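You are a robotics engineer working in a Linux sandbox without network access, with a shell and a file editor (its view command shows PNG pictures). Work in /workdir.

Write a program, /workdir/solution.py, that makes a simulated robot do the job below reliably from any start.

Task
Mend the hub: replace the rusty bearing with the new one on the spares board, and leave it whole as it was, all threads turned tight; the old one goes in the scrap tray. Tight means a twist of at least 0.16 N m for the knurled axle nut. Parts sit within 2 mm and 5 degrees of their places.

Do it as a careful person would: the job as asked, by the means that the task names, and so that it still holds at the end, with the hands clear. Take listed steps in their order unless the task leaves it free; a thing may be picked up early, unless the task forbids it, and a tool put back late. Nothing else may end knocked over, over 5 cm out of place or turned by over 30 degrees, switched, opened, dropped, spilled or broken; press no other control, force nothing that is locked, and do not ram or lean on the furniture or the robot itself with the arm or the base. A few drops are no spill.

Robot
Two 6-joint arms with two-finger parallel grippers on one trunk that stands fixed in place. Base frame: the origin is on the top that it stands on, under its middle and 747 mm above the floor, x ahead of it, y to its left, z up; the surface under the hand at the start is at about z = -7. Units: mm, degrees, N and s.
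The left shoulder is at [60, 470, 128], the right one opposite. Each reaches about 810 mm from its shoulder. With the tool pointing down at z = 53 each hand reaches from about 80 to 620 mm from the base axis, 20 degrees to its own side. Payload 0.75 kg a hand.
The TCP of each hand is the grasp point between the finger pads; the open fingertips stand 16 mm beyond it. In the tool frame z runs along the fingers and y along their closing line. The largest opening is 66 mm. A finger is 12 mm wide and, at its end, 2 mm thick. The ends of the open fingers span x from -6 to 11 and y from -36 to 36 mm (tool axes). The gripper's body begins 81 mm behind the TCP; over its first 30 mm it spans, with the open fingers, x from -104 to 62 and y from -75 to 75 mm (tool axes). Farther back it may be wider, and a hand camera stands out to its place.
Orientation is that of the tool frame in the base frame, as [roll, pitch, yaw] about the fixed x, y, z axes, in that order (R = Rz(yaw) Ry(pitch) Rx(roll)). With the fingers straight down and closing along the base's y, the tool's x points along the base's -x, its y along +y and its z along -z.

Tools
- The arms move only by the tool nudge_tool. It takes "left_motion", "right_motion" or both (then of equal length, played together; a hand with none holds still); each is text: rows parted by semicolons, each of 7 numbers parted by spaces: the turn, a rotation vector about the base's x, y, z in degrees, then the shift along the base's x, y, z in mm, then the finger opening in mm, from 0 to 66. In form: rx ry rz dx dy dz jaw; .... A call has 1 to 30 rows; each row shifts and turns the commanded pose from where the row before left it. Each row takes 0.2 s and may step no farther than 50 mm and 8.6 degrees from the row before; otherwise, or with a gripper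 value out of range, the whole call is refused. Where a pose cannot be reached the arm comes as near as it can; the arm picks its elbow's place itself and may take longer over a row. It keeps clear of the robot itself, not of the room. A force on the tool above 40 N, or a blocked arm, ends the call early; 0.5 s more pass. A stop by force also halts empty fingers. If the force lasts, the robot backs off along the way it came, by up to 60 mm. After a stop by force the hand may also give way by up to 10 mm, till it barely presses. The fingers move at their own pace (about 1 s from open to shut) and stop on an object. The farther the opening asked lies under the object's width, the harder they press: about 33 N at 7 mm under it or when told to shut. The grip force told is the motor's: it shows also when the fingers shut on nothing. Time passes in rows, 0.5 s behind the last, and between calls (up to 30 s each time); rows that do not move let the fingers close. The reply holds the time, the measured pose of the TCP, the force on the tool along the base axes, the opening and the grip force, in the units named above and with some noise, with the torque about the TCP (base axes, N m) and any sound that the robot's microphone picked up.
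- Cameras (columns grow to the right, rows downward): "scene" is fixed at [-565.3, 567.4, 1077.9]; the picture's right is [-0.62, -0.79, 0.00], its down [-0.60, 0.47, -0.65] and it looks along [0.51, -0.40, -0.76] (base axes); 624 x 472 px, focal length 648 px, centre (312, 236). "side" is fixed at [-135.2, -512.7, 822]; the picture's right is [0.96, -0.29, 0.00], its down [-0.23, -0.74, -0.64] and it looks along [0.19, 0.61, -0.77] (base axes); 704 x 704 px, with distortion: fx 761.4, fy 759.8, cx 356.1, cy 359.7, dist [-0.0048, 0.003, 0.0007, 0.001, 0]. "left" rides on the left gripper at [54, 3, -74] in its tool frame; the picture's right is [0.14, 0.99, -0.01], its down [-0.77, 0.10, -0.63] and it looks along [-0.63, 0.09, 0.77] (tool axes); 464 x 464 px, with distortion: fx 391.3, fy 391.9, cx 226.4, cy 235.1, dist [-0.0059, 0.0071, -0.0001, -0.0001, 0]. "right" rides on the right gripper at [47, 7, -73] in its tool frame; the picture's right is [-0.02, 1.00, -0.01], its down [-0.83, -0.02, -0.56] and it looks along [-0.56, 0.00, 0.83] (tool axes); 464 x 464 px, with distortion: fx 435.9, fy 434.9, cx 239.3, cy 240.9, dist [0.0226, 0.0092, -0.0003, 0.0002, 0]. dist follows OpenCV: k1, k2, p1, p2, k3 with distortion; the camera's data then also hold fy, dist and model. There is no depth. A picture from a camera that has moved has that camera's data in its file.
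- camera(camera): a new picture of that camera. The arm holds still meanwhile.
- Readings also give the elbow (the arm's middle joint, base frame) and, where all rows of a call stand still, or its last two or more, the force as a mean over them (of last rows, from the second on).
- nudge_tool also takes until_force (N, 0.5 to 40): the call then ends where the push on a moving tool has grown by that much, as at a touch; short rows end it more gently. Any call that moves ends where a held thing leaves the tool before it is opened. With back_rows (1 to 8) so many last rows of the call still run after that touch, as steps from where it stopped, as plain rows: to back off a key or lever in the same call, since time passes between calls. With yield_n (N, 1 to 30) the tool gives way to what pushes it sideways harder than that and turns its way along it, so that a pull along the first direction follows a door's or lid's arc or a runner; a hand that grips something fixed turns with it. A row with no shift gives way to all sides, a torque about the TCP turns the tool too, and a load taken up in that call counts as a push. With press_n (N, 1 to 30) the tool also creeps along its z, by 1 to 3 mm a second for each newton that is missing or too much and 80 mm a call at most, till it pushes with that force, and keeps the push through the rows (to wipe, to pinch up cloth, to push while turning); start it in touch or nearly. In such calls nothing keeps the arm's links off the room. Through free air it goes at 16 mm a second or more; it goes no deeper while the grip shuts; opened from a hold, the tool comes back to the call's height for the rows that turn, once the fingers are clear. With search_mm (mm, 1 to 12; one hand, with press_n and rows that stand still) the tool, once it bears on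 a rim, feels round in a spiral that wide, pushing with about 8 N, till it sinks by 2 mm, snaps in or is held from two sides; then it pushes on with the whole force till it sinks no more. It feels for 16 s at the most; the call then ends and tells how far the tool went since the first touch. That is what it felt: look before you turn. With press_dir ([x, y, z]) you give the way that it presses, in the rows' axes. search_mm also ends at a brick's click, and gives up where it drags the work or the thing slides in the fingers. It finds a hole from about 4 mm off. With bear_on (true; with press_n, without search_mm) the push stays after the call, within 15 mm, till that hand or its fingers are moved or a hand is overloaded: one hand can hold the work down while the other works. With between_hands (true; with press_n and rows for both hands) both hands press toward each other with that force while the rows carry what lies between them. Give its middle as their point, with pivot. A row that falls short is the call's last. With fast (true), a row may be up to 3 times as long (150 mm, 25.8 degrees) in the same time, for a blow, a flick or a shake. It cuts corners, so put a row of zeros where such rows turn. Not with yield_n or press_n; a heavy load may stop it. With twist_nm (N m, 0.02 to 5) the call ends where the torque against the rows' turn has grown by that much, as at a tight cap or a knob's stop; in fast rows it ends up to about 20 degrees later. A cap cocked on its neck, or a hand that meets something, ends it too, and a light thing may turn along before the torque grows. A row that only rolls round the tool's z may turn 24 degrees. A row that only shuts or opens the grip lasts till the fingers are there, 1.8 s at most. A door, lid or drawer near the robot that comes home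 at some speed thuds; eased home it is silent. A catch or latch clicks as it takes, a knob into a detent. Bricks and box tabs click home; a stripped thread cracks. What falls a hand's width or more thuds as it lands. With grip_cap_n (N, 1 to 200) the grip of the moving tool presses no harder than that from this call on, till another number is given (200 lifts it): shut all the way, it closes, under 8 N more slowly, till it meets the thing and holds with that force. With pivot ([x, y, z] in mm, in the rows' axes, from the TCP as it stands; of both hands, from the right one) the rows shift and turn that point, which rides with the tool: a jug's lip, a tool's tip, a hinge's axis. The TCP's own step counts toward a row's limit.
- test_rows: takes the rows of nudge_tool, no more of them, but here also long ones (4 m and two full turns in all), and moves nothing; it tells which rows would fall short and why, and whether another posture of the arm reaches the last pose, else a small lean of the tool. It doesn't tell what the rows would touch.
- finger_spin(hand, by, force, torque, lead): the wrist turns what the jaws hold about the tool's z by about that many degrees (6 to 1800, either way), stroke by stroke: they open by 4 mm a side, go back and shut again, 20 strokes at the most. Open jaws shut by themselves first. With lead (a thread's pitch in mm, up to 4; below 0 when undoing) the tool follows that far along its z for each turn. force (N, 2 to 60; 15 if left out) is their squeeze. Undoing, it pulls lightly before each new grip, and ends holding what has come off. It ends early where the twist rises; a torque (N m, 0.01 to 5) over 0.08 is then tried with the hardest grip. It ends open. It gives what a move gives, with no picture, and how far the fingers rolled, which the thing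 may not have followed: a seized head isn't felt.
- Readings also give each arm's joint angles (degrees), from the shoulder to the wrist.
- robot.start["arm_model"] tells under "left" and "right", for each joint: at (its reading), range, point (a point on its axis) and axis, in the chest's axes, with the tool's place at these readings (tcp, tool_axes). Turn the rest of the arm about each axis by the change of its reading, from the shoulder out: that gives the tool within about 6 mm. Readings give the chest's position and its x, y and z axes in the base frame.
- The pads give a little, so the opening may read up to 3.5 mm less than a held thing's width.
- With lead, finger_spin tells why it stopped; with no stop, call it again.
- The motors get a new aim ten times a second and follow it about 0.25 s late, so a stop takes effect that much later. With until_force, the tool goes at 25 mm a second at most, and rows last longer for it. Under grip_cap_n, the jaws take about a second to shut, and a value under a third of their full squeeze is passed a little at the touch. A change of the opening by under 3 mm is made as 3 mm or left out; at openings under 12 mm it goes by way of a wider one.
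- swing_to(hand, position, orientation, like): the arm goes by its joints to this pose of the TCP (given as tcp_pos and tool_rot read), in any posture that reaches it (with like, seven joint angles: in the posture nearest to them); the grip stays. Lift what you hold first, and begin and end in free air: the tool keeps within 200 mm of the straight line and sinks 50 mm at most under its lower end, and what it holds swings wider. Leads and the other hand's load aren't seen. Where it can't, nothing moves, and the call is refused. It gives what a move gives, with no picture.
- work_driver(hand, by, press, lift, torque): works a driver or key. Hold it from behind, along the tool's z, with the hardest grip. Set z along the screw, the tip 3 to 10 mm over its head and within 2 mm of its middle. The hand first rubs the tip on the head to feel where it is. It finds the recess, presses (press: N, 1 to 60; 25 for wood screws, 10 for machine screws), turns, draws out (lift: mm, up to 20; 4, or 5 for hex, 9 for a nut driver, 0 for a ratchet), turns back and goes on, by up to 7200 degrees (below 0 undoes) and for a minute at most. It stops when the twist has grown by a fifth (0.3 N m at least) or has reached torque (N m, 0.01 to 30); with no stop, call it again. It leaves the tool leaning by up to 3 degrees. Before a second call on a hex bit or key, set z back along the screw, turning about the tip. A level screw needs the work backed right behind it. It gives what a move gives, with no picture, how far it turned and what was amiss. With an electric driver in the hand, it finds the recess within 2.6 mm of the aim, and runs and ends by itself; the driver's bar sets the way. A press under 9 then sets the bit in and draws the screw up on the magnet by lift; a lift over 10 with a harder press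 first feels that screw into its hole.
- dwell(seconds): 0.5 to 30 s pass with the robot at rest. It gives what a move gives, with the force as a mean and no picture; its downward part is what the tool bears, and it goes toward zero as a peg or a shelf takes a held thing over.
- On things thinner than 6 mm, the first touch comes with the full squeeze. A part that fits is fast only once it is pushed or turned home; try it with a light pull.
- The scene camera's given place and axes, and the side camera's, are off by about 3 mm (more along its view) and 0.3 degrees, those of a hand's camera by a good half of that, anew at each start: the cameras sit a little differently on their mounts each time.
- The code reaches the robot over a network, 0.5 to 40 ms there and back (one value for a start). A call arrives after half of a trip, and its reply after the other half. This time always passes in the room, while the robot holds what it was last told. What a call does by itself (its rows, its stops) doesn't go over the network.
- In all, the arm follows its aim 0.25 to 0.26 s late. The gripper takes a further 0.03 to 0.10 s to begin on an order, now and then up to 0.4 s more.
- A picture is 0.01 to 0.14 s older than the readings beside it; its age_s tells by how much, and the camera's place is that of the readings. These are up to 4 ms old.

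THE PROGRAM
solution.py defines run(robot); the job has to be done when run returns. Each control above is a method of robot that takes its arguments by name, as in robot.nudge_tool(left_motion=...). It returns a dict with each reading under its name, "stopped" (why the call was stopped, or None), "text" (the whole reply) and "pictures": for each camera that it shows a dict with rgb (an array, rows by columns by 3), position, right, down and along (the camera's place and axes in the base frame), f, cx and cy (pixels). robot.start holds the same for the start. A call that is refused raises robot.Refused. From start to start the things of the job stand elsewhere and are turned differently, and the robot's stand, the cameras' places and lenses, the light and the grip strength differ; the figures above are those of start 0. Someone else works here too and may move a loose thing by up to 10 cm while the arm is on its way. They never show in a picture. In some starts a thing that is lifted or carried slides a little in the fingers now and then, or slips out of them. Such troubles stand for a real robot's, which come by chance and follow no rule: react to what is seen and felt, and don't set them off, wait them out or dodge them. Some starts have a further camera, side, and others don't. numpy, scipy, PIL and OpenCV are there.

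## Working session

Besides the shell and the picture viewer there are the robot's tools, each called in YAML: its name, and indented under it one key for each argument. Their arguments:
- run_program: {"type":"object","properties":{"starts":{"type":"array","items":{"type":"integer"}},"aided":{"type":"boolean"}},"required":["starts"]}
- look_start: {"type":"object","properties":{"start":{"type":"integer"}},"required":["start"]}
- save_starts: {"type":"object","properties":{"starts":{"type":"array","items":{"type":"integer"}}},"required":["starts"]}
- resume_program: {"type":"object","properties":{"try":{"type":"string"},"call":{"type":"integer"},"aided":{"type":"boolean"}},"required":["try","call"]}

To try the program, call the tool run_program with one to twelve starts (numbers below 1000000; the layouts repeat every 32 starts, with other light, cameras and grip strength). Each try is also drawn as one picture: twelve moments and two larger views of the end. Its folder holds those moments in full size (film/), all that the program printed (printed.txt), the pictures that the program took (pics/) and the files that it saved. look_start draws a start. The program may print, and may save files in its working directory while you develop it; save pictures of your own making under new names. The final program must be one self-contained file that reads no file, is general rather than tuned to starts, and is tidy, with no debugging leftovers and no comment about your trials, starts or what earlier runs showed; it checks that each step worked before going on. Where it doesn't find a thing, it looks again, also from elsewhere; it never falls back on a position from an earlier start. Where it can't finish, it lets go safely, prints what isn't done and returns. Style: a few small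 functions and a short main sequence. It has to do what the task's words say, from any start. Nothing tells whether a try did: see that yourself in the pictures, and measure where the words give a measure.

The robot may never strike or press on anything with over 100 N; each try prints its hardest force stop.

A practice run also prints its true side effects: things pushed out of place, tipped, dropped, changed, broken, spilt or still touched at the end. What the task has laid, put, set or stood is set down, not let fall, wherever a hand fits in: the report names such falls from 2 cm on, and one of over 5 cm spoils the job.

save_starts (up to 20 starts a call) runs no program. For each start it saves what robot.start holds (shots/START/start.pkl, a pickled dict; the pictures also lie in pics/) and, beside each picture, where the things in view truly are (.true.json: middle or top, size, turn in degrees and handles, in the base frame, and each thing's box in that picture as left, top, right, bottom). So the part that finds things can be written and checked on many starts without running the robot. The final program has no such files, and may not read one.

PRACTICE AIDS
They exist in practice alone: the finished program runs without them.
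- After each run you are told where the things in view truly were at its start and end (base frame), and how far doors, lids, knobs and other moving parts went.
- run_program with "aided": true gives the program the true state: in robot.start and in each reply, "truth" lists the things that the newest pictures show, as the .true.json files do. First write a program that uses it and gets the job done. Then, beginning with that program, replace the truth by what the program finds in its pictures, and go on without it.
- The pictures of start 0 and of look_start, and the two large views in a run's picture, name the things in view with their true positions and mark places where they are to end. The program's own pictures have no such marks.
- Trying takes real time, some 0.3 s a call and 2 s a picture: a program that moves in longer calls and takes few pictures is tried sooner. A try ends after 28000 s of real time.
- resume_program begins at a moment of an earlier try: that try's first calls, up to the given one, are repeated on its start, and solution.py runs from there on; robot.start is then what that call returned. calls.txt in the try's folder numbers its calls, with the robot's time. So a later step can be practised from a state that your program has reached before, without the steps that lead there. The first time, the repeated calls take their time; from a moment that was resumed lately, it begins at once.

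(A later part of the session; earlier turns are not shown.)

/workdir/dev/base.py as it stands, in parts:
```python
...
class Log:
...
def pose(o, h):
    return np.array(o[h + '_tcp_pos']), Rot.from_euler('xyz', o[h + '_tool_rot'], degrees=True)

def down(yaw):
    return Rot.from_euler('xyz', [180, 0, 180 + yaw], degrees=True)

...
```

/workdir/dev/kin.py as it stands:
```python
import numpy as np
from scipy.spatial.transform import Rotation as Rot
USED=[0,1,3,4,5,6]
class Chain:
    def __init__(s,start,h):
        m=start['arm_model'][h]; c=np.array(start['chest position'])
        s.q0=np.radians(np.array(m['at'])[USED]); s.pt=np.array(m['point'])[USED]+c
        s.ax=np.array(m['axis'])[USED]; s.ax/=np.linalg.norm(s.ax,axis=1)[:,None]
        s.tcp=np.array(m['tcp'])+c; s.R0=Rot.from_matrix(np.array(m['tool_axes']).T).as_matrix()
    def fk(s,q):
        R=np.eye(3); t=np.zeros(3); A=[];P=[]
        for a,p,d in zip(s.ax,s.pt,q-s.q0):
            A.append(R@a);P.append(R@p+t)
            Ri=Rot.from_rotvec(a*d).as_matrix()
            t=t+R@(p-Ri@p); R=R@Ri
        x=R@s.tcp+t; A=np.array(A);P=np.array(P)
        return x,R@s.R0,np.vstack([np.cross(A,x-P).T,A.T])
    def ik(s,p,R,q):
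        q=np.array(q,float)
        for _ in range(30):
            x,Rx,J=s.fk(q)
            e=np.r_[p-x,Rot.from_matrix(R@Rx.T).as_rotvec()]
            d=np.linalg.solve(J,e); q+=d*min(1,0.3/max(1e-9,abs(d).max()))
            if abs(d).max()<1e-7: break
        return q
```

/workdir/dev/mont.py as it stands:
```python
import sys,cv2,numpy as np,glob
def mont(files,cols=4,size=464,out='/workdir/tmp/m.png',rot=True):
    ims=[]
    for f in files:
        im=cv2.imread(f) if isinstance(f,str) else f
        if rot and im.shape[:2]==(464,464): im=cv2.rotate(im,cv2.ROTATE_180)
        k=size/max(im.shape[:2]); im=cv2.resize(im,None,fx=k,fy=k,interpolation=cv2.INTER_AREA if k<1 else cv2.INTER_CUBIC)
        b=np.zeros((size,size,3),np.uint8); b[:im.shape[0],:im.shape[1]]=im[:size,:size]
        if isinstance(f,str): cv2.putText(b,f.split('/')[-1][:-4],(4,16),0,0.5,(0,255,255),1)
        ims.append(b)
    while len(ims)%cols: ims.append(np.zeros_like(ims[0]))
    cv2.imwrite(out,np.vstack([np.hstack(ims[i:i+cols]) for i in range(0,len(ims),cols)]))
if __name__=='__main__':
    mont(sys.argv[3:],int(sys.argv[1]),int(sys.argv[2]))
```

View /workdir/start0/pics/000_side.png

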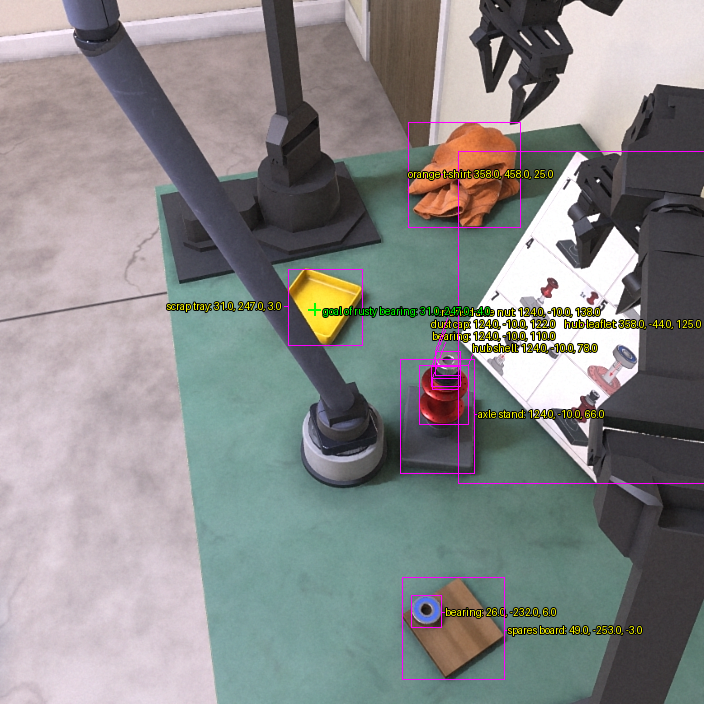

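```bash
cd /workdir && ls runs/006_start0/pics/*.png runs/005_start0/pics/*.png && python3 dev/mont.py 3 464 $(ls runs/005_start0/pics/*right.png | tail -5) $(ls runs/006_start0/pics/*right.png | tail -1) && python3 tmp/tab.py; cat runs/005_start0/calls.txt | cut -c1-150
```

```text
runs/005_start0/pics/000_left.png
runs/005_start0/pics/000_right.png
runs/005_start0/pics/000_scene.png
runs/005_start0/pics/000_side.png
runs/005_start0/pics/007_right.png
runs/005_start0/pics/011_right.png
runs/005_start0/pics/022_right.png
runs/005_start0/pics/024_right.png
runs/005_start0/pics/027_right.png
runs/006_start0/pics/028_right.png
runs/006_start0/pics/033_right.png
runs/006_start0/pics/038_right.png
runs/006_start0/pics/043_right.png
runs/006_start0/pics/048_right.png
runs/006_start0/pics/053_right.png
runs/006_start0/pics/058_right.png
runs/006_start0/pics/063_right.png
runs/006_start0/pics/068_right.png
runs/006_start0/pics/073_right.png
runs/006_start0/pics/078_right.png
runs/006_start0/pics/080_right.png
0 True hub [124, -10, 66]/-114 147.0 new [26, -232, 6]/-92 brd [49, -253, -3]/-74 tray [31, 247, -4]/138 leaf [358, -44, 125]/-74 sh [358, 458, 25]/0 ['bearing_hi'] nut-top 5.0 gap 4.0 []
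      L [272.8, 225.8, 313.2] [179.3, -0.5, 179.9] R [282.3, -60.0, 268.4] [-179.1, -0.5, -179.7]
1 True hub [188, 82, 68]/-145 143.0 new [67, -260, 9]/52 brd [37, -245, 1]/-66 tray [180, 251, 0]/84 leaf [397, -95, 129]/-89 sh [525, 384, 29]/0 ['rusty bearing_hi'] nut-top 2.0 gap 1.0 []
      L [277.7, 219.8, 321.5] [179.3, -0.5, 179.9] R [284.5, -45.3, 268.6] [-179.1, -0.5, -179.7]
2 True hub [181, -166, 67]/-102 138.0 new [181, -310, 11]/158 brd [217, -305, 2]/-55 tray [88, 135, 2]/100 leaf - sh [295, 445, 30]/0 ['bearing_hi'] nut-top 1.0 gap 0.0 []
      L [396.5, 469.3, 289.4] [179.9, -0.8, 180.0] R [347.1, -466.9, 294.2] [-179.8, -0.8, 179.9]
3 True hub [148, -17, 72]/-107 156.0 new [126, -285, -1]/-73 brd - tray [90, 241, -2]/91 leaf [381, -22, 126]/-91 sh [441, 346, 26]/0 ['bearing_hi'] nut-top 3.0 gap 2.0 []
      L [334.8, 250.4, 280.5] [179.4, -0.6, 179.9] R [272.6, -92.1, 278.9] [-179.2, -0.5, -179.8]
4 True hub [128, -162, 73]/-11 160.0 new [147, -337, 7]/35 brd [157, -305, -2]/-72 tray [114, 152, -3]/50 leaf [419, -3, 126]/-77 sh [398, 435, 26]/0 ['bearing_hi'] nut-top 6.0 gap 5.0 []
      L [396.9, 469.9, 278.5] [179.8, -0.7, 179.7] R [304.4, -330.1, 283.6] [-179.5, -0.7, -180.0]
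5 True hub [147, 40, 75]/-103 153.0 new [12, -276, 3]/-176 brd [65, -305, 2]/-42 tray [88, 210, 2]/89 leaf [389, 37, 131]/-88 sh [448, 411, 30]/0 ['bearing_hi'] nut-top 2.0 gap 2.0 []
      L [277.7, 312.9, 323.5] [179.7, -0.6, 179.9] R [300.6, -469.5, 325.0] [-180.0, -0.6, -180.0]
6 True hub [178, -79, 79]/-111 160.0 new [199, -321, 13]/72 brd [185, -297, 3]/-113 tray [118, 199, 3]/58 leaf - sh [438, 413, 32]/0 ['rusty bearing_hi'] nut-top 4.0 gap 4.0 []
      L [396.5, 470.3, 283.7] [180.0, -0.8, 179.9] R [391.3, -442.6, 289.3] [-179.8, -0.8, 179.9]
7 True hub [118, 0, 67]/-81 146.0 new [81, -286, -1]/-135 brd [159, -197, -2]/-51 tray [34, 216, -2]/80 leaf [349, 53, 126]/-101 sh [289, 510, 26]/0 ['bearing_hi'] nut-top 2.0 gap 2.0 []
      L [291.6, 199.9, 270.0] [179.2, -0.6, 179.9] R [285.8, -43.1, 268.7] [-179.1, -0.5, -179.7]
8 True hub [159, 177, 76]/146 156.0 new [9, 315, 12]/94 brd [34, 309, 3]/80 tray [73, -161, 2]/-107 leaf - sh - ['bearing_hi'] nut-top 3.0 gap 4.0 []
      L [322.5, 389.4, 285.4] [179.8, -0.7, 179.9] R [300.4, -469.6, 324.4] [-180.0, -0.7, 180.0]
9 True hub [167, 61, 75]/-94 157.0 new [40, -294, 1]/20 brd [115, -250, 0]/-59 tray [90, 253, 0]/66 leaf - sh [376, 450, 28]/0 ['bearing_hi'] nut-top 3.0 gap 3.0 []
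      L [403.0, 425.9, 283.2] [179.8, -0.9, -180.0] R [300.1, -470.5, 324.5] [-179.9, -0.7, -179.9]
10 True hub [208, -99, 71]/-67 156.0 new [174, -292, 6]/74 brd [149, -263, -3]/-82 tray [59, 264, -3]/67 leaf [389, 93, 125]/-74 sh [283, 512, 25]/0 ['rusty bearing_hi'] nut-top 4.0 gap 4.0 []
      L [396.2, 469.8, 272.8] [179.8, -0.8, -179.9] R [292.8, -298.3, 279.3] [-179.7, -0.8, 180.0]
11 True hub [178, -152, 64]/-94 137.0 new [204, -359, 0]/-133 brd [146, -327, 0]/-34 tray [190, 161, -1]/53 leaf [448, -78, 128]/-77 sh [433, 417, 28]/0 ['bearing_hi'] nut-top 1.0 gap 1.0 []
      L [300.5, 470.4, 324.9] [-179.9, -0.6, 180.0] R [336.0, -394.4, 335.4] [-179.8, -0.9, -179.9]
12 True hub [205, -134, 67]/95 141.0 new [103, 250, 9]/-104 brd [123, 258, 0]/73 tray [14, -218, 0]/-108 leaf - sh - ['rusty bearing_hi'] nut-top 1.0 gap 1.0 []
      L [300.4, 470.2, 322.1] [-179.9, -0.7, 180.0] R [341.0, -471.7, 326.4] [-179.9, -0.7, 180.0]
13 True hub [132, 46, 72]/-53 152.0 new [209, -228, 10]/-138 brd [193, -223, 1]/-77 tray [144, 214, 0]/94 leaf [494, 27, 129]/-93 sh [412, 505, 29]/0 ['rusty bearing_hi'] nut-top 4.0 gap 4.0 []
      L [285.4, 209.1, 278.4] [179.4, -0.5, 179.8] R [286.9, -35.2, 276.9] [-179.1, -0.5, -179.7]
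14 True hub [121, -66, 70]/-119 143.0 new [202, -278, 12]/144 brd [214, -267, 3]/-73 tray [266, 227, 2]/71 leaf [461, -107, 131]/-96 sh - ['bearing_hi', 'rusty bearing_lo'] nut-top 4.0 gap 3.0 []
      L [276.4, 81.4, 271.6] [179.2, -0.4, 179.7] R [328.1, -258.2, 271.7] [-179.4, -0.7, -179.9]
15 True hub [158, 18, 78]/-106 156.0 new [180, -187, 5]/-122 brd [241, -286, 3]/-94 tray [219, 226, 3]/37 leaf [479, -57, 132]/-103 sh [487, 486, 32]/0 ['rusty bearing_hi'] nut-top 3.0 gap 2.0 []
      L [310.1, 169.3, 285.4] [179.2, -0.6, 179.8] R [269.4, -102.4, 284.9] [-179.1, -0.5, -179.8]
16 True hub [156, -104, 70]/-67 149.0 new [98, -252, 1]/99 brd [67, -316, 0]/-117 tray [179, 205, 0]/81 leaf [395, -13, 128]/-101 sh [466, 372, 28]/0 ['bearing_hi'] nut-top 1.0 gap 1.0 []
      L [395.8, 471.0, 268.8] [-179.9, -0.9, 180.0] R [350.2, -371.0, 275.2] [-179.8, -0.8, -179.9]
17 True hub [69, -148, 70]/-99 141.0 new [181, -376, 11]/-157 brd [156, -331, 3]/-106 tray [193, 141, 3]/77 leaf [463, -97, 132]/-104 sh [488, 369, 32]/0 ['rusty bearing_hi'] nut-top 4.0 gap 3.0 []
      L [300.7, 469.6, 324.6] [179.9, -0.6, -179.9] R [271.3, -319.1, 363.8] [-179.5, -0.5, -179.9]
18 True hub [142, -26, 75]/-19 153.0 new [90, -344, 4]/-6 brd [151, -310, 2]/-112 tray [176, 177, 2]/75 leaf [425, -151, 131]/-96 sh [516, 343, 31]/0 ['rusty bearing_hi'] nut-top 1.0 gap 1.0 []
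      L [285.7, 40.7, 280.4] [179.1, -0.4, 179.7] R [290.4, -200.0, 281.1] [-179.4, -0.7, -179.7]
19 True hub [150, -143, 69]/-24 149.0 new [259, -283, 7]/98 brd [222, -294, -2]/-38 tray [50, 178, -2]/76 leaf - sh [317, 489, 27]/0 ['rusty bearing_hi'] nut-top 2.0 gap 2.0 []
      L [300.5, 469.8, 324.3] [179.9, -0.7, 179.9] R [287.1, -436.9, 339.1] [-179.7, -0.8, 179.7]
20 True hub [166, -60, 64]/-156 142.0 new [118, -245, 5]/7 brd [108, -242, -4]/-89 tray [174, 237, -4]/70 leaf [421, -71, 125]/-103 sh [478, 419, 25]/0 ['rusty bearing_hi'] nut-top 3.0 gap 2.0 []
      L [395.6, 470.4, 259.0] [-179.9, -0.9, 180.0] R [332.9, -250.9, 265.2] [-179.5, -0.8, -179.7]
21 True hub [200, -38, 66]/-98 138.0 new [183, -331, 10]/-74 brd [159, -300, 1]/-88 tray [199, 150, 0]/96 leaf [430, -155, 129]/-107 sh [448, 381, 29]/0 ['bearing_hi', 'rusty bearing_lo'] nut-top 1.0 gap 0.0 []
      L [327.8, 131.2, 264.8] [179.3, -0.5, 179.7] R [329.3, -126.2, 264.8] [-179.3, -0.4, -179.8]
22 True hub [139, -29, 65]/-69 145.0 new [108, -203, 5]/-136 brd [129, -226, -3]/-103 tray [10, 292, -3]/87 leaf [407, 96, 125]/-73 sh - ['rusty bearing_hi'] nut-top 4.0 gap 3.0 []
      L [335.8, 107.5, 266.4] [179.2, -0.6, 179.7] R [327.8, -128.6, 267.1] [-179.4, -0.6, -179.6]
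23 True hub [180, 53, 72]/-103 150.0 new [81, -230, 9]/-107 brd [91, -259, 0]/-74 tray [124, 203, 0]/84 leaf [430, -61, 129]/-88 sh [495, 436, 29]/0 ['rusty bearing_hi'] nut-top 1.0 gap 1.0 []
      L [271.3, 227.6, 316.9] [179.3, -0.5, 179.9] R [277.8, -78.9, 276.2] [-179.2, -0.5, -179.7]
24 True hub [68, -141, 70]/-122 148.0 new [223, -225, 8]/-33 brd [188, -258, 0]/-102 tray [135, 258, 0]/52 leaf - sh [416, 481, 28]/0 ['bearing_hi'] nut-top 2.0 gap 1.0 []
      L [396.3, 471.1, 268.7] [180.0, -0.9, -180.0] R [243.9, -376.8, 275.2] [-179.7, -0.7, 180.0]
25 True hub [171, -46, 71]/86 146.0 new [76, 322, 3]/116 brd [150, 245, 2]/83 tray [14, -199, 1]/-116 leaf - sh - ['bearing_hi'] nut-top 1.0 gap 1.0 []
      L [300.3, 470.2, 309.8] [179.9, -0.7, 179.7] R [306.0, -284.9, 315.0] [-179.5, -0.4, -179.9]
26 True hub [236, 90, 74]/-40 160.0 new [206, -296, 7]/21 brd [217, -279, -2]/-67 tray [162, 250, -2]/108 leaf [461, 39, 127]/-94 sh [413, 478, 26]/0 ['rusty bearing_hi'] nut-top 2.0 gap 2.0 []
      L [324.3, 263.9, 284.8] [179.4, -0.6, 179.9] R [284.9, -47.8, 283.7] [-179.2, -0.4, -179.7]
27 True hub [191, 0, 61]/-109 140.0 new [213, -192, 0]/22 brd [205, -241, -6]/-112 tray [86, 216, -5]/113 leaf [401, 117, 123]/-71 sh - ['rusty bearing_hi'] nut-top 1.0 gap 0.0 []
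      L [262.2, 119.5, 290.4] [179.3, -0.5, 179.6] R [323.0, -140.8, 260.3] [-179.4, -0.5, -179.8]
28 True hub [144, 60, 73]/-91 153.0 new [186, -235, 9]/-98 brd [175, -205, 0]/-103 tray [128, 282, 0]/105 leaf [423, 163, 129]/-70 sh [380, 544, 28]/0 ['bearing_hi'] nut-top 2.0 gap 2.0 []
      L [297.5, 346.9, 325.9] [179.6, -0.6, -179.9] R [300.4, -469.7, 324.6] [-180.0, -0.7, -180.0]
29 True hub [171, -84, 64]/-17 143.0 new [117, -301, -2]/144 brd [179, -340, -3]/-109 tray [152, 80, -3]/71 leaf [418, -131, 126]/-118 sh [518, 300, 25]/0 ['bearing_hi'] nut-top 4.0 gap 4.0 []
      L [396.4, 469.8, 261.3] [179.8, -0.7, 179.7] R [321.7, -265.9, 266.0] [-179.4, -0.8, -179.8]
30 True hub [104, 110, 76]/-94 161.0 new [110, -240, 8]/-99 brd [127, -239, -1]/-82 tray [179, 278, -1]/103 leaf [441, -19, 128]/-109 sh [466, 463, 28]/0 ['rusty bearing_hi'] nut-top 2.0 gap 1.0 []
      L [286.5, 304.3, 349.2] [179.6, -0.6, 179.9] R [300.6, -470.0, 324.7] [-179.9, -0.7, -179.9]
31 True hub [169, -123, 63]/-82 143.0 new [237, -378, 4]/-111 brd [207, -341, -5]/-103 tray [80, 185, -5]/130 leaf [394, 74, 124]/-59 sh [292, 439, 24]/0 ['bearing_hi'] nut-top 2.0 gap 2.0 []
      L [395.9, 469.8, 259.1] [179.8, -0.9, 179.7] R [365.9, -379.8, 265.3] [-179.7, -0.7, -180.0]
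1 1.8 s nudge_tool
2 3.5 s nudge_tool
3 4.6 s nudge_tool
4 5.8 s nudge_tool
5 6.9 s nudge_tool
6 6.9 s camera
7 8.1 s nudge_tool
8 9.2 s nudge_tool
9 10.3 s nudge_tool
10 10.3 s camera
11 11.5 s nudge_tool
12 12.6 s nudge_tool
13 13.8 s nudge_tool
14 14.9 s nudge_tool
15 16.0 s nudge_tool
16 17.1 s nudge_tool
17 18.3 s nudge_tool
18 19.4 s nudge_tool
19 19.4 s camera
20 21.4 s nudge_tool
21 21.4 s camera
22 99.8 s finger_spin
23 99.8 s camera
```

View /workdir/tmp/m.png

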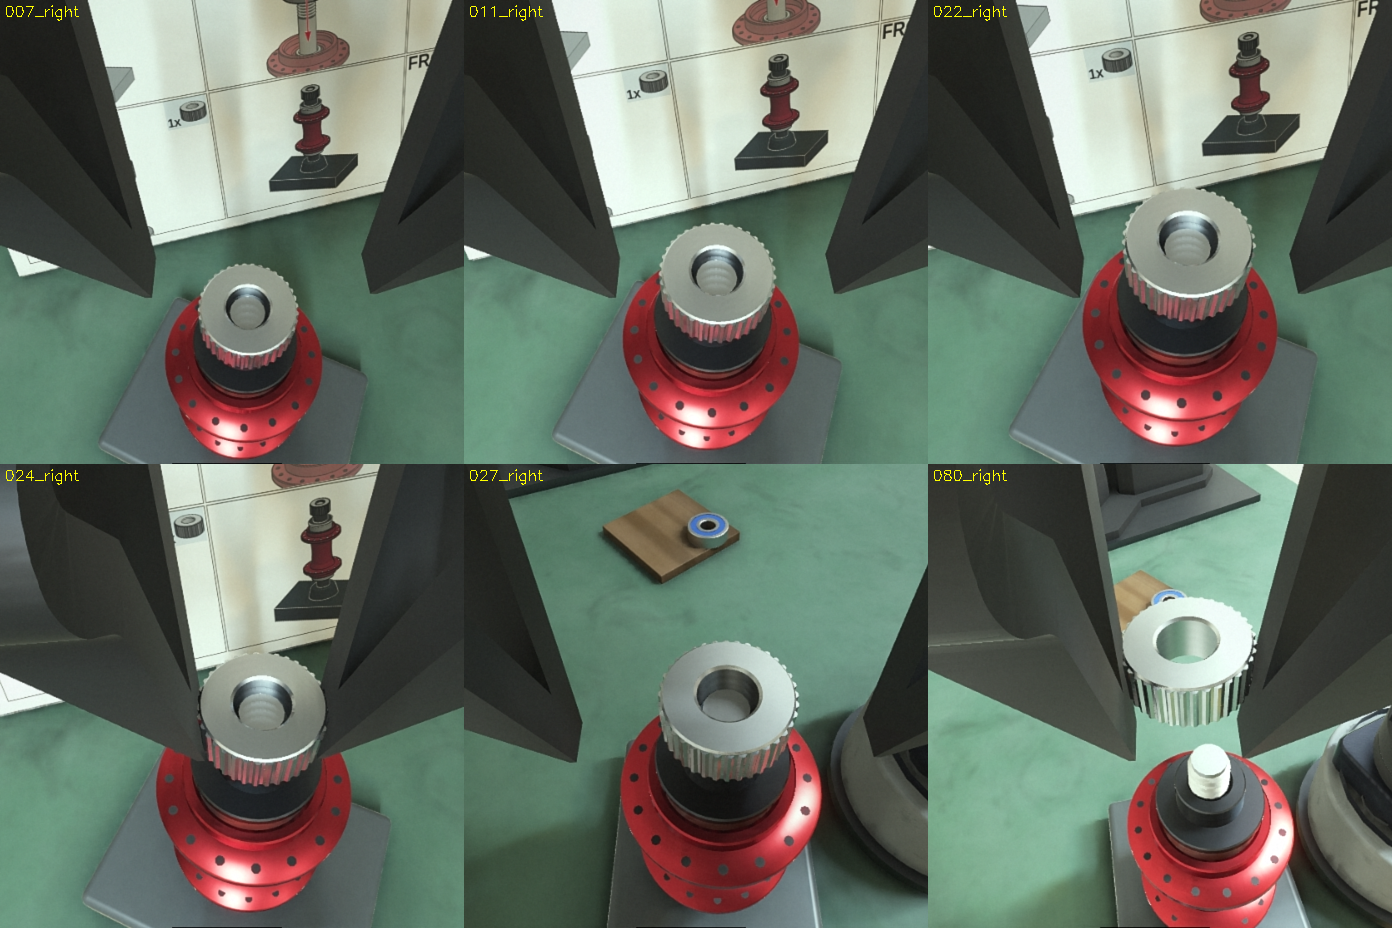

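```bash
cd /workdir && python3 tmp/a5.py | tail -30; cat > dev/e5.py <<'EOF'
def run(robot):
    r = Log(robot); h = 'right'; C = Chain(robot.start, h)
    p, R = pose(r.last, h)
    cmd = [p.copy(), R.as_matrix()]
    qm = np.radians(np.array(r.last[h + '_joint angles'])[USED])
    qc = C.ik(*cmd, qm)
    def go(q1, n=1, hold=0, tag=''):
        nonlocal qc, qm
        rows = []
        for k in range(1, n + 1):
            x, Rx, _ = C.fk(qc + (q1 - qc) * k / n)
            rows.append(' '.join('%.4f' % v for v in (*Rot.from_matrix(Rx @ cmd[1].T).as_rotvec(degrees=True), *(x - cmd[0]), 66)))
            cmd[:] = x, Rx
        o = r.nudge_tool(right_motion=';'.join(rows + ['0 0 0 0 0 0 66'] * hold))
        p, R = pose(o, h); q = C.ik(p, R.as_matrix(), qm)
        print(tag, 't %.1f' % o['time_s'], 'dcmd', np.degrees(q1 - qc), 'dq', np.degrees(q - qm), 'cmd-q', np.degrees(q1 - q), 'xyz', cmd[0] - p, o['stopped'] or '')
        qc, qm = q1, q
    q0 = C.ik(np.array([200, -130, 200.]), down(0).as_matrix(), qm)
    go(q0, 8, 0, 'in'); go(q0, 1, 0, 'still'); go(q0, 1, 4, 'still5')
    for j in range(6):
        e = np.radians(np.eye(6)[j])
        for d in (3, -.3, -.3, -.3, -.3, -.3, -.3, -.3, -3, .3, .3, .3, .3, .3, .3, .3):
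            go(qc + e * d, 1 + int(abs(d)), 0, 'j%d' % j)
    for d, n in ((10, 2), (-10, 2), (10, 10), (-10, 10), (10, 30), (-10, 30)):
        go(qc + np.radians([d, -d / 2, d, d, d, d]), n, 0, 'all%d' % n); go(qc, 1, 0, 'still')
EOF
cat dev/base.py dev/kin.py dev/e5.py > solution.py
```

```text
[ 82.35  21.06  69.99  -0.75  89.62 122.2 ] [ 0.19  0.11 -0.01  0.14  0.08  0.19]
[ 82.36  21.04  70.12  -0.85  89.49 152.38] [ 0.7   0.23  0.29  0.25 -0.03  0.  ]
[81.44 21.07 69.89  1.65 90.46 81.6 ] [ 0.04  0.02 -0.06 -0.07  0.29 -0.42]
[ 81.61  25.17  42.31   0.27 111.71  81.65] [ 0.05 -0.45  0.17  1.56 -0.29 -0.75]
[ 82.05  22.57  58.13   0.06 100.16  82.05] [ 0.01 -0.01  0.02 -0.01 -0.   -0.46]
[82.03 19.94 68.1  -0.08 91.8  82.04] [-0.02  0.04  0.01 -0.07  0.46  0.05]
[82.03 19.89 72.4  -0.08 87.15 82.06] [ 0.05  0.02 -0.02  0.07  0.66  0.22]
[82.1  19.97 67.67 -0.03 92.33 81.77] [-0.    0.02  0.01 -0.05  0.03  0.12]
[ 81.86  21.49  57.68   0.4  100.61  81.78] [-0.   -0.03  0.06  0.36 -0.13  0.01]
[ 79.32  22.35  56.3    0.41 101.03  79.39] [ 0.02 -0.16  0.07 -0.03 -0.29  0.5 ]
[ 81.83  22.26  56.68   0.4  100.91  81.54] [ 0.02 -0.09  0.06  0.   -0.11  0.09]
[ 84.32  22.02  57.67   0.37 100.58  84.  ] [ 0.21 -0.03 -0.1   0.52 -0.02 -0.54]
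[ 81.79  22.21  57.35   0.36 100.68  81.89] [-0.01 -0.07  0.07  0.04 -0.15 -0.1 ]
[ 81.98  27.18  48.59   0.35 103.92  81.97] [ 0.13 -0.18  0.11 -0.06 -0.63  0.44]
[ 81.91  23.12  56.92   0.37 100.72  81.93] [-0.02 -0.07  0.01 -0.18 -0.32 -0.57]
[81.46 18.18 64.12  0.37 98.39 81.39] [-0.11  0.15  0.07  0.08  0.03  0.04]
[ 81.67  21.39  57.97   0.37 100.33  81.58] [-0.03 -0.05  0.08  0.35 -0.4   0.08]
[81.62 21.32 62.09  0.36 96.47 81.57] [-0.01 -0.01  0.01  0.    0.08  0.29]
[81.6  21.21 67.01  0.37 92.18 81.55] [-0.01  0.02  0.    0.04  0.39 -0.26]
[81.64 21.41 62.96  0.37 96.13 81.57] [-0.04  0.01  0.01 -0.4  -0.1   0.12]
[ 81.67  21.55  57.61   0.34 100.53  81.59] [-0.01 -0.03  0.08 -0.12 -0.18  0.19]
[ 82.28  24.28  47.25  -0.4  108.44  82.09] [ 0.02 -0.24  0.1   0.4  -0.35 -0.71]
[82.22 23.25 58.9  -0.15 98.76 82.14] [ 0.01 -0.03 -0.01 -0.18 -0.2  -0.54]
[82.07 21.36 67.96  0.12 90.99 82.1 ] [-0.    0.01 -0.06 -0.09  0.11 -0.39]
[81.93 21.2  71.91  0.24 86.74 81.97] [ 0.07  0.02 -0.06 -0.08  0.41 -0.12]
[ 82.43  21.03  69.28  -1.25  89.92 122.06] [ 0.12  0.12 -0.06 -0.21 -0.    0.27]
[81.44 21.52 67.4   1.88 91.76 41.71] [-0.01  0.25  0.1  -0.18  0.16  0.19]
[82.13 21.53 68.11 -0.6  89.99 81.86] [ 0.04 -0.   -0.09 -0.22  0.24  0.21]
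[  1.41  -0.26   5.76   1.39  -3.58  -2.95   0.52   9.23  -2.64 -13.22  -0.23   0.13  -0.01  -0.23   0.36   4.     1.15   0.08   1.72  -0.19  -0.78]
[0.06 0.77 0.65 0.08 0.12 0.25 0.6  0.77 2.19 0.6  0.1  0.06 0.2  0.2  0.17 0.8  0.14 0.32 1.2  0.38 0.21]
```

run_program:
  starts: [0]
  aided: true

```text
start 0: the program crashed; ended at 82 s after 100 calls; force stops 0; side effects: none; picture: runs/007_start0/film.png
truly, at the start (base frame, mm): axle stand middle [124.0, -10.0, 66.0], turned -114.0 degrees; bearing middle [26.0, -232.0, 6.0], turned -92.0 degrees; hub shell middle [124.0, -10.0, 78.0], turned -114.0 degrees; bearing middle [124.0, -10.0, 110.0], turned -114.0 degrees; dust cap middle [124.0, -10.0, 122.0], turned -114.0 degrees; knurled axle nut middle [124.0, -10.0, 138.0], turned 176.0 degrees; scrap tray top [31.0, 247.0, -4.0], turned 138.0 degrees; hub leaflet middle [358.0, -44.0, 125.0], turned -74.0 degrees; orange t-shirt middle [358.0, 458.0, 25.0], its own corners (two of the hem, then the upper outer ends) [[348.0, 544.0, -6.0], [362.0, 466.0, -6.0], [257.0, 415.0, -6.0], [435.0, 511.0, -6.0]], the middle of its top edge [325.0, 370.0, -5.0], 21% lying open; scrap tray middle [31.0, 247.0, 3.0], turned -42.0 degrees; spares board middle [49.0, -253.0, -3.0], turned -74.0 degrees
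truly, at the end (base frame, mm): axle stand middle [124.0, -10.0, 66.0], turned -114.0 degrees; bearing middle [26.0, -232.0, 6.0], turned -92.0 degrees; hub shell middle [124.0, -10.0, 78.0], turned -114.0 degrees; bearing middle [124.0, -10.0, 110.0], turned -114.0 degrees; dust cap middle [124.0, -10.0, 122.0], turned -114.0 degrees; knurled axle nut middle [124.0, -10.0, 138.0], turned 176.0 degrees; scrap tray top [31.0, 247.0, -4.0], turned 138.0 degrees; hub leaflet middle [358.0, -44.0, 125.0], turned -74.0 degrees; spares board middle [49.0, -253.0, -3.0], turned -74.0 degrees; orange t-shirt middle [358.0, 458.0, 25.0], its own corners (two of the hem, then the upper outer ends) [[348.0, 544.0, -6.0], [362.0, 466.0, -6.0], [257.0, 415.0, -6.0], [435.0, 511.0, -6.0]], the middle of its top edge [325.0, 370.0, -5.0], 21% lying open; scrap tray middle [31.0, 247.0, 3.0], turned -42.0 degrees
0.17 -0.36] xyz [ 0.8  2.8 -3.9] 
j5 t 74.3 dcmd [ 0.   0.   0.   0.   0.  -0.3] dq [ 0. -0. -0.  0. -0.  0.] cmd-q [-0.05  0.86 -0.31  0.18 -0.17 -0.66] xyz [ 0.8  2.8 -3.9] 
j5 t 75.0 dcmd [ 0.   0.   0.   0.   0.  -0.3] dq [-0.01  0.02 -0.    0.04 -0.11 -0.41] cmd-q [-0.03  0.84 -0.31  0.14 -0.06 -0.54] xyz [ 0.7  2.4 -3.8] 
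j5 t 75.7 dcmd [ 0.   0.   0.   0.   0.  -0.3] dq [ 0.04  0.03 -0.04 -0.13  0.07 -0.05] cmd-q [-0.07  0.81 -0.26  0.27 -0.12 -0.79] xyz [ 0.5  2.5 -3.8] 
j5 t 77.1 dcmd [ 0.  0.  0.  0.  0. -3.] dq [-0.08 -0.    0.    0.25 -0.02 -3.5 ] cmd-q [ 0.01  0.81 -0.26  0.02 -0.1  -0.29] xyz [ 0.8  2.3 -3.8] 
j5 t 77.8 dcmd [0.  0.  0.  0.  0.  0.3] dq [-0. -0.  0.  0.  0. -0.] cmd-q [ 0.01  0.81 -0.26  0.02 -0.1   0.01] xyz [ 0.8  2.3 -3.8] 
j5 t 78.5 dcmd [0.  0.  0.  0.  0.  0.3] dq [-0.02 -0.03  0.04 -0.09 -0.05  0.39] cmd-q [ 0.03  0.84 -0.3   0.11 -0.05 -0.08] xyz [ 0.4  2.5 -3.8] 
j5 t 79.3 dcmd [0.  0.  0.  0.  0.  0.3] dq [ 0.  0. -0. -0.  0.  0.] cmd-q [ 0.03  0.84 -0.3   0.11 -0.05  0.22] xyz [ 0.4  2.5 -3.8] 
j5 t 80.0 dcmd [0.  0.  0.  0.  0.  0.3] dq [ 0.03  0.04 -0.05  0.14  0.18  0.22] cmd-q [-0.    0.81 -0.26 -0.03 -0.23  0.3 ] xyz [ 1.2  2.6 -3.8] 
j5 t 80.7 dcmd [0.  0.  0.  0.  0.  0.3] dq [-0.03 -0.02  0.03 -0.09 -0.05  0.47] cmd-q [ 0.03  0.83 -0.29  0.07 -0.19  0.12] xyz [ 0.7  2.8 -3.8] 
j5 t 81.5 dcmd [0.  0.  0.  0.  0.  0.3] dq [ 0.05  0.03 -0.03 -0.13  0.06  0.56] cmd-q [-0.02  0.8  -0.26  0.2  -0.25 -0.14] xyz [ 0.6  2.9 -3.8] 
j5 t 82.2 dcmd [0.  0.  0.  0.  0.  0.3] dq [ 0. -0.  0.  0.  0. -0.] cmd-q [-0.02  0.8  -0.26  0.2  -0.25  0.16] xyz [ 0.6  2.9 -3.8] 
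Traceback (most recent call last):
  File "solution.py", line 109, in run
    go(qc + np.radians([d, -d / 2, d, d, d, d]), n, 0, 'all%d' % n); go(qc, 1, 0, 'still')
    ~~^^^^^^^^^^^^^^^^^^^^^^^^^^^^^^^^^^^^^^^^^^^^^^^^^^^^^^^^^^^^^
  File "solution.py", line 98, in go
    o = r.nudge_tool(right_motion=';'.join(rows + ['0 0 0 0 0 0 66'] * hold))
  File "solution.py", line 11, in g
    o = f(**k)
Refused: row 1 steps farther than a row can; nothing moved
```

```bash
cd /workdir && python3 - <<'EOF'
import re
for l in open('runs/007_start0/printed.txt').read().split('\n')[:85]:
    print(re.sub(r'dcmd \[.*?\] ','',l))
EOF
```

```text
in t 2.2 dq [  6.04 -24.22  48.26   0.15 -24.77   6.19] cmd-q [ 0.04 -0.27  0.26 -0.11 -0.25  0.15] xyz [-0.1 -0.5  0.4] 
still t 2.9 dq [-0.01  0.04  0.08 -0.04 -0.03 -0.  ] cmd-q [ 0.05 -0.32  0.18 -0.07 -0.22  0.16] xyz [-0.2 -0.3  1.1] 
still5 t 4.4 dq [-0.  0. -0. -0. -0. -0.] cmd-q [ 0.05 -0.32  0.18 -0.07 -0.22  0.16] xyz [-0.2 -0.3  1.1] 
j0 t 5.8 dq [ 2.89 -0.13  0.18  0.   -0.05  0.19] cmd-q [ 0.15 -0.19  0.   -0.07 -0.17 -0.04] xyz [-0.59  0.57  1.2 ] 
j0 t 6.5 dq [ 0.  0. -0.  0.  0.  0.] cmd-q [-0.15 -0.19  0.   -0.07 -0.17 -0.04] xyz [ 1.23 -0.08  1.2 ] 
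j0 t 7.2 dq [-0.33  0.02 -0.06 -0.    0.04 -0.02] cmd-q [-0.12 -0.21  0.06 -0.07 -0.21 -0.01] xyz [ 1.04 -0.13  1.  ] 
j0 t 8.0 dq [-0.35 -0.    0.02  0.   -0.02  0.05] cmd-q [-0.07 -0.2   0.04 -0.07 -0.19 -0.06] xyz [0.75 0.01 1.1 ] 
j0 t 8.7 dq [-0.19  0.03 -0.03 -0.    0.01 -0.09] cmd-q [-0.18 -0.23  0.07 -0.07 -0.19  0.03] xyz [ 1.35 -0.37  1.1 ] 
j0 t 9.4 dq [-0.38 -0.01 -0.01  0.    0.02  0.02] cmd-q [-0.09 -0.22  0.08 -0.07 -0.21  0.01] xyz [ 0.85 -0.15  1.  ] 
j0 t 10.2 dq [-0.14  0.02 -0.05 -0.    0.02 -0.04] cmd-q [-0.25 -0.24  0.12 -0.07 -0.24  0.05] xyz [ 1.75 -0.64  0.9 ] 
j0 t 10.9 dq [-0.35 -0.05  0.12  0.   -0.07  0.05] cmd-q [-0.2  -0.19  0.   -0.07 -0.17  0.01] xyz [ 1.54 -0.24  1.2 ] 
j0 t 12.2 dq [-2.85  0.1  -0.17 -0.22  0.08  0.07] cmd-q [-0.35 -0.29  0.17  0.15 -0.25 -0.06] xyz [ 1.46 -0.86  1.  ] 
j0 t 13.0 dq [-0.13 -0.03  0.04  0.   -0.01  0.07] cmd-q [ 0.09 -0.26  0.13  0.15 -0.24 -0.13] xyz [-0.99  0.43  1.  ] 
j0 t 13.7 dq [ 0.25 -0.07  0.01  0.04 -0.03  0.05] cmd-q [ 0.13 -0.19  0.12  0.11 -0.21 -0.18] xyz [-1.15  0.52  0.6 ] 
j0 t 14.4 dq [ 0.33 -0.08  0.14 -0.04  0.04  0.03] cmd-q [ 0.11 -0.11 -0.02  0.15 -0.24 -0.21] xyz [-0.81  1.19  0.8 ] 
j0 t 15.2 dq [ 0.25 -0.03  0.03 -0.   -0.01 -0.05] cmd-q [ 0.16 -0.09 -0.05  0.15 -0.24 -0.15] xyz [-1.08  1.46  0.8 ] 
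j0 t 15.9 dq [ 0.36  0.02 -0.    0.   -0.01  0.06] cmd-q [ 0.1  -0.1  -0.05  0.15 -0.22 -0.21] xyz [-0.75  1.21  0.9 ] 
j0 t 16.6 dq [ 0.3  -0.01 -0.    0.    0.02  0.  ] cmd-q [ 0.1  -0.09 -0.04  0.15 -0.24 -0.22] xyz [-0.72  1.26  0.8 ] 
j0 t 17.4 dq [ 0.3   0.03 -0.02 -0.   -0.01 -0.  ] cmd-q [ 0.1  -0.12 -0.02  0.15 -0.23 -0.21] xyz [-0.8  1.1  0.9] 
j1 t 18.7 dq [ 0.2   1.61  0.24  0.13 -0.29  0.18] cmd-q [-0.11  1.27 -0.26  0.03  0.06 -0.4 ] xyz [ 1.34  1.72 -6.84] 
j1 t 19.4 dq [ 0.02  0.06 -0.07 -0.04  0.11  0.02] cmd-q [-0.13  0.9  -0.19  0.06 -0.04 -0.42] xyz [ 1.24  1.46 -4.9 ] 
j1 t 20.1 dq [ 0.03 -0.04  0.03  0.02  0.23  0.02] cmd-q [-0.15  0.64 -0.22  0.04 -0.27 -0.44] xyz [ 1.73  1.99 -3.06] 
j1 t 20.9 dq [-0.02 -0.04  0.09 -0.02 -0.27 -0.02] cmd-q [-0.13  0.39 -0.31  0.06 -0.   -0.43] xyz [ 1.21  1.31 -0.92] 
j1 t 21.6 dq [-0.04  0.    0.02  0.09  0.02 -0.05] cmd-q [-0.09  0.08 -0.33 -0.03 -0.02 -0.37] xyz [1.19 1.12 1.11] 
j1 t 22.4 dq [ 0.01  0.04 -0.05 -0.04  0.1   0.02] cmd-q [-0.1  -0.26 -0.27  0.01 -0.12 -0.39] xyz [1.07 0.93 3.05] 
j1 t 23.1 dq [-0.01 -0.29  0.01  0.02 -0.04 -0.01] cmd-q [-0.1  -0.27 -0.28 -0.01 -0.08 -0.38] xyz [1.04 0.82 3.18] 
j1 t 23.8 dq [ 0.01 -0.33 -0.    0.02  0.01  0.02] cmd-q [-0.11 -0.24 -0.28 -0.03 -0.1  -0.4 ] xyz [1.21 0.8  3.02] 
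j1 t 25.2 dq [-0.04 -2.9   0.   -0.04  0.08 -0.04] cmd-q [-0.07 -0.34 -0.28  0.01 -0.17 -0.36] xyz [0.8  0.93 3.73] 
j1 t 25.9 dq [ 0.04 -0.05  0.03 -0.06 -0.1   0.05] cmd-q [-0.11  0.01 -0.31  0.07 -0.07 -0.41] xyz [0.97 1.14 1.62] 
j1 t 26.6 dq [-0.03  0.01 -0.01  0.04 -0.09 -0.04] cmd-q [-0.08  0.3  -0.31  0.03  0.03 -0.37] xyz [ 0.93  1.24 -0.3 ] 
j1 t 27.4 dq [-0.   -0.02  0.01 -0.09 -0.02 -0.09] cmd-q [-0.08  0.62 -0.31  0.12  0.05 -0.28] xyz [ 0.79  1.73 -2.31] 
j1 t 28.1 dq [ 0.02  0.02 -0.02 -0.04  0.1   0.03] cmd-q [-0.1   0.91 -0.29  0.16 -0.05 -0.31] xyz [ 1.05  2.31 -4.23] 
j1 t 28.8 dq [-0.    0.11  0.08 -0.04 -0.1   0.  ] cmd-q [-0.1   1.1  -0.37  0.2   0.05 -0.31] xyz [ 1.    2.58 -5.05] 
j1 t 29.6 dq [-0.04  0.55 -0.06  0.05  0.18 -0.04] cmd-q [-0.06  0.85 -0.32  0.14 -0.13 -0.27] xyz [ 0.95  2.65 -3.78] 
j1 t 30.3 dq [ 0.02  0.06 -0.02 -0.04  0.05  0.02] cmd-q [-0.08  1.09 -0.3   0.18 -0.18 -0.29] xyz [ 1.1  3.  -5.4] 
j2 t 31.6 dq [ 0.02 -0.01  2.74  0.06 -0.22  0.11] cmd-q [-0.1   1.1  -0.04  0.12  0.04 -0.4 ] xyz [ 0.63  0.98 -6.63] 
j2 t 32.4 dq [ 0.01 -0.01  0.01  0.   -0.    0.01] cmd-q [-0.12  1.11 -0.34  0.12  0.04 -0.42] xyz [ 1.21  2.15 -5.12] 
j2 t 33.1 dq [-0.09  0.21 -0.08  0.07  0.22 -0.1 ] cmd-q [-0.03  0.89 -0.57  0.05 -0.17 -0.32] xyz [ 1.49  3.61 -2.71] 
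j2 t 33.8 dq [ 0.04  0.11 -0.19  0.04 -0.01  0.04] cmd-q [-0.07  0.79 -0.68  0.01 -0.16 -0.35] xyz [ 1.97  3.76 -1.5 ] 
j2 t 34.6 dq [-0.02 -0.03 -0.22  0.02 -0.06 -0.02] cmd-q [-0.04  0.82 -0.75 -0.01 -0.1  -0.33] xyz [ 1.94  3.9  -1.27] 
j2 t 35.3 dq [ 0.08 -0.05 -0.15 -0.05  0.07  0.09] cmd-q [-0.13  0.87 -0.91  0.04 -0.17 -0.42] xyz [ 2.6   4.64 -0.84] 
j2 t 36.0 dq [-0.03  0.07 -0.55  0.06  0.08 -0.04] cmd-q [-0.09  0.8  -0.65 -0.01 -0.25 -0.39] xyz [ 2.27  3.86 -1.71] 
j2 t 36.8 dq [-0.01 -0.03 -0.18  0.02 -0.11 -0.01] cmd-q [-0.08  0.83 -0.77 -0.03 -0.14 -0.38] xyz [ 2.33  3.98 -1.26] 
j2 t 38.1 dq [-0.01  0.03 -3.07 -0.06 -0.01 -0.11] cmd-q [-0.07  0.79 -0.7   0.02 -0.13 -0.26] xyz [ 1.98  3.77 -1.4 ] 
j2 t 38.8 dq [ 0.04 -0.   -0.02 -0.09 -0.02  0.05] cmd-q [-0.12  0.79 -0.38  0.12 -0.11 -0.31] xyz [ 1.45  2.63 -3.1 ] 
j2 t 39.6 dq [-0.03 -0.03  0.02  0.08 -0.18 -0.03] cmd-q [-0.09  0.82 -0.1   0.04  0.07 -0.28] xyz [ 0.92  1.08 -4.8 ] 
j2 t 40.3 dq [ 0.01  0.02  0.27 -0.02  0.02  0.02] cmd-q [-0.1   0.8  -0.08  0.06  0.05 -0.29] xyz [ 0.88  1.02 -4.79] 
j2 t 41.0 dq [-0.03  0.02  0.35 -0.02 -0.06 -0.02] cmd-q [-0.07  0.78 -0.13  0.08  0.1  -0.27] xyz [ 0.64  1.05 -4.38] 
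j2 t 41.8 dq [ 0.03 -0.    0.38 -0.02 -0.06  0.04] cmd-q [-0.11  0.78 -0.21  0.1   0.16 -0.31] xyz [ 0.8   1.07 -3.96] 
j2 t 42.5 dq [ 0.    0.02  0.2  -0.    0.32  0.01] cmd-q [-0.11  0.76 -0.11  0.11 -0.16 -0.32] xyz [ 1.05  1.69 -4.33] 
j2 t 43.2 dq [ 0.01 -0.07  0.2  -0.04 -0.04  0.01] cmd-q [-0.12  0.83 -0.    0.15 -0.12 -0.33] xyz [ 0.8  1.3 -5.3] 
j3 t 44.6 dq [-0.04 -0.01  0.12  2.66 -0.01 -0.12] cmd-q [-0.08  0.84 -0.13  0.48 -0.11 -0.2 ] xyz [-0.32  2.29 -4.62] 
j3 t 45.3 dq [ 0.    0.01 -0.01  0.04 -0.09  0.  ] cmd-q [-0.08  0.83 -0.12  0.14 -0.02 -0.2 ] xyz [ 0.64  1.49 -4.68] 
j3 t 46.0 dq [ 0.04 -0.02  0.02 -0.09 -0.04  0.04] cmd-q [-0.12  0.85 -0.14 -0.06  0.02 -0.25] xyz [ 1.5   1.09 -4.72] 
j3 t 46.8 dq [-0.05  0.   -0.05 -0.45  0.09 -0.02] cmd-q [-0.07  0.85 -0.08  0.08 -0.07 -0.22] xyz [ 0.76  1.49 -4.96] 
j3 t 47.5 dq [ 0.01  0.07 -0.08 -0.04  0.11  0.01] cmd-q [-0.07  0.78  0.   -0.18 -0.18 -0.23] xyz [ 1.63  1.09 -5.  ] 
j3 t 48.2 dq [-0.03  0.02  0.02 -0.45 -0.01 -0.  ] cmd-q [-0.04  0.76 -0.02 -0.03 -0.17 -0.23] xyz [ 0.99  1.39 -4.73] 
j3 t 49.0 dq [-0.04 -0.05  0.07 -0.32 -0.04 -0.02] cmd-q [ 0.    0.81 -0.1  -0.01 -0.12 -0.21] xyz [ 0.75  1.69 -4.65] 
j3 t 49.8 dq [ 0.03  0.02  0.08 -0.32 -0.13  0.05] cmd-q [-0.03  0.78 -0.18  0.    0.   -0.26] xyz [ 0.81  1.49 -4.07] 
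j3 t 51.1 dq [ 0.07 -0.01 -0.03 -2.98 -0.11 -0.28] cmd-q [-0.1   0.79 -0.15 -0.02  0.11  0.02] xyz [ 1.14  0.83 -4.27] 
j3 t 51.9 dq [-0.01  0.01 -0.01  0.    0.   -0.01] cmd-q [-0.09  0.78 -0.14  0.28  0.11  0.04] xyz [ 0.08  1.22 -4.3 ] 
j3 t 52.6 dq [-0.03 -0.05  0.06  0.22 -0.02  0.05] cmd-q [-0.05  0.83 -0.2   0.35  0.13 -0.01] xyz [-0.28  1.62 -4.33] 
j3 t 53.3 dq [0.02 0.01 0.   0.19 0.06 0.01] cmd-q [-0.08  0.82 -0.2   0.47  0.07 -0.01] xyz [-0.45  1.91 -4.26] 
j3 t 54.1 dq [-0.04  0.03 -0.02  0.22 -0.03 -0.06] cmd-q [-0.04  0.79 -0.17  0.54  0.09  0.05] xyz [-1.01  1.91 -4.18] 
j3 t 54.8 dq [ 0.01  0.01 -0.01  0.32  0.03 -0.02] cmd-q [-0.05  0.78 -0.16  0.53  0.06  0.06] xyz [-0.87  1.91 -4.19] 
j3 t 55.5 dq [ 0.05  0.01 -0.02  0.32  0.03  0.12] cmd-q [-0.09  0.77 -0.15  0.51  0.03 -0.06] xyz [-0.54  1.8  -4.2 ] 
j3 t 56.3 dq [-0.   -0.04  0.06  0.35 -0.1  -0.03] cmd-q [-0.09  0.81 -0.21  0.46  0.13 -0.02] xyz [-0.4  1.7 -4.1] 
j4 t 57.6 dq [-0.05  0.02  0.03  0.32  3.11 -0.09] cmd-q [-0.04  0.79 -0.24  0.14  0.01  0.06] xyz [ 0.51  1.84 -3.72] 
j4 t 58.3 dq [-0.  0. -0. -0.  0. -0.] cmd-q [-0.04  0.79 -0.24  0.14 -0.29  0.06] xyz [ 0.91  2.8  -3.78] 
j4 t 59.1 dq [ 0.05 -0.07  0.08 -0.01 -0.23  0.06] cmd-q [-0.1   0.86 -0.31  0.15 -0.35  0.01] xyz [ 1.41  3.27 -3.82] 
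j4 t 59.8 dq [-0.05 -0.03  0.01  0.13 -0.04 -0.06] cmd-q [-0.04  0.88 -0.32  0.03 -0.62  0.07] xyz [ 1.91  4.13 -3.96] 
j4 t 60.5 dq [-0.03  0.08 -0.07  0.04 -0.64 -0.02] cmd-q [-0.02  0.81 -0.25 -0.02 -0.28  0.09] xyz [ 1.31  2.7  -3.8 ] 
j4 t 61.3 dq [ 0.01  0.02 -0.02  0.    0.    0.01] cmd-q [-0.02  0.79 -0.23 -0.02 -0.58  0.08] xyz [ 1.71  3.57 -3.83] 
j4 t 62.0 dq [ 0.01 -0.01  0.03  0.01 -0.55  0.01] cmd-q [-0.04  0.8  -0.26 -0.03 -0.33  0.07] xyz [ 1.5   2.83 -3.76] 
j4 t 62.8 dq [ 0.01 -0.01 -0.01  0.    0.02  0.01] cmd-q [-0.05  0.81 -0.25 -0.03 -0.64  0.05] xyz [ 2.    3.8  -3.87] 
j4 t 64.1 dq [ 0.    0.01  0.02  0.02 -3.48 -0.02] cmd-q [-0.05  0.8  -0.27 -0.05 -0.16  0.07] xyz [ 1.49  2.27 -3.77] 
j4 t 64.8 dq [-0.01 -0.   -0.04  0.02  0.27 -0.  ] cmd-q [-0.05  0.8  -0.23 -0.06 -0.13  0.08] xyz [ 1.39  2.   -4.  ] 
j4 t 65.6 dq [-0.01 -0.02  0.04  0.   -0.02 -0.01] cmd-q [-0.04  0.82 -0.26 -0.06  0.19  0.08] xyz [ 0.99  1.13 -3.93] 
j4 t 66.3 dq [ 0.02  0.03 -0.03 -0.06  0.4   0.03] cmd-q [-0.06  0.79 -0.24 -0.    0.09  0.05] xyz [ 1.    1.37 -3.86] 
j4 t 67.0 dq [-0.01 -0.    0.04 -0.02  0.28 -0.  ] cmd-q [-0.05  0.79 -0.27  0.02  0.1   0.06] xyz [ 0.9   1.5  -3.68] 
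j4 t 67.8 dq [-0.02  0.03 -0.04  0.02  0.23 -0.01] cmd-q [-0.03  0.76 -0.24  0.    0.17  0.07] xyz [ 0.7   1.13 -3.69] 
j4 t 68.5 dq [ 0.02 -0.03 -0.    0.02  0.26  0.02] cmd-q [-0.05  0.8  -0.23 -0.01  0.21  0.05] xyz [ 0.8   0.97 -3.9 ] 
j4 t 69.2 dq [-0.04  0.01  0.   -0.02  0.3  -0.04] cmd-q [-0.01  0.79 -0.24  0.01  0.21  0.09] xyz [ 0.5  1.1 -3.8] 
j5 t 70.6 dq [ 0.07 -0.06  0.05 -0.21  0.48  2.89] cmd-q [-0.08  0.85 -0.29  0.22 -0.27  0.2 ] xyz [ 1.   3.  -3.9] 
j5 t 71.3 dq [-0.  0.  0.  0. -0. -0.] cmd-q [-0.08  0.85 -0.29  0.22 -0.27 -0.1 ] xyz [ 1.   3.  -3.9] 
```

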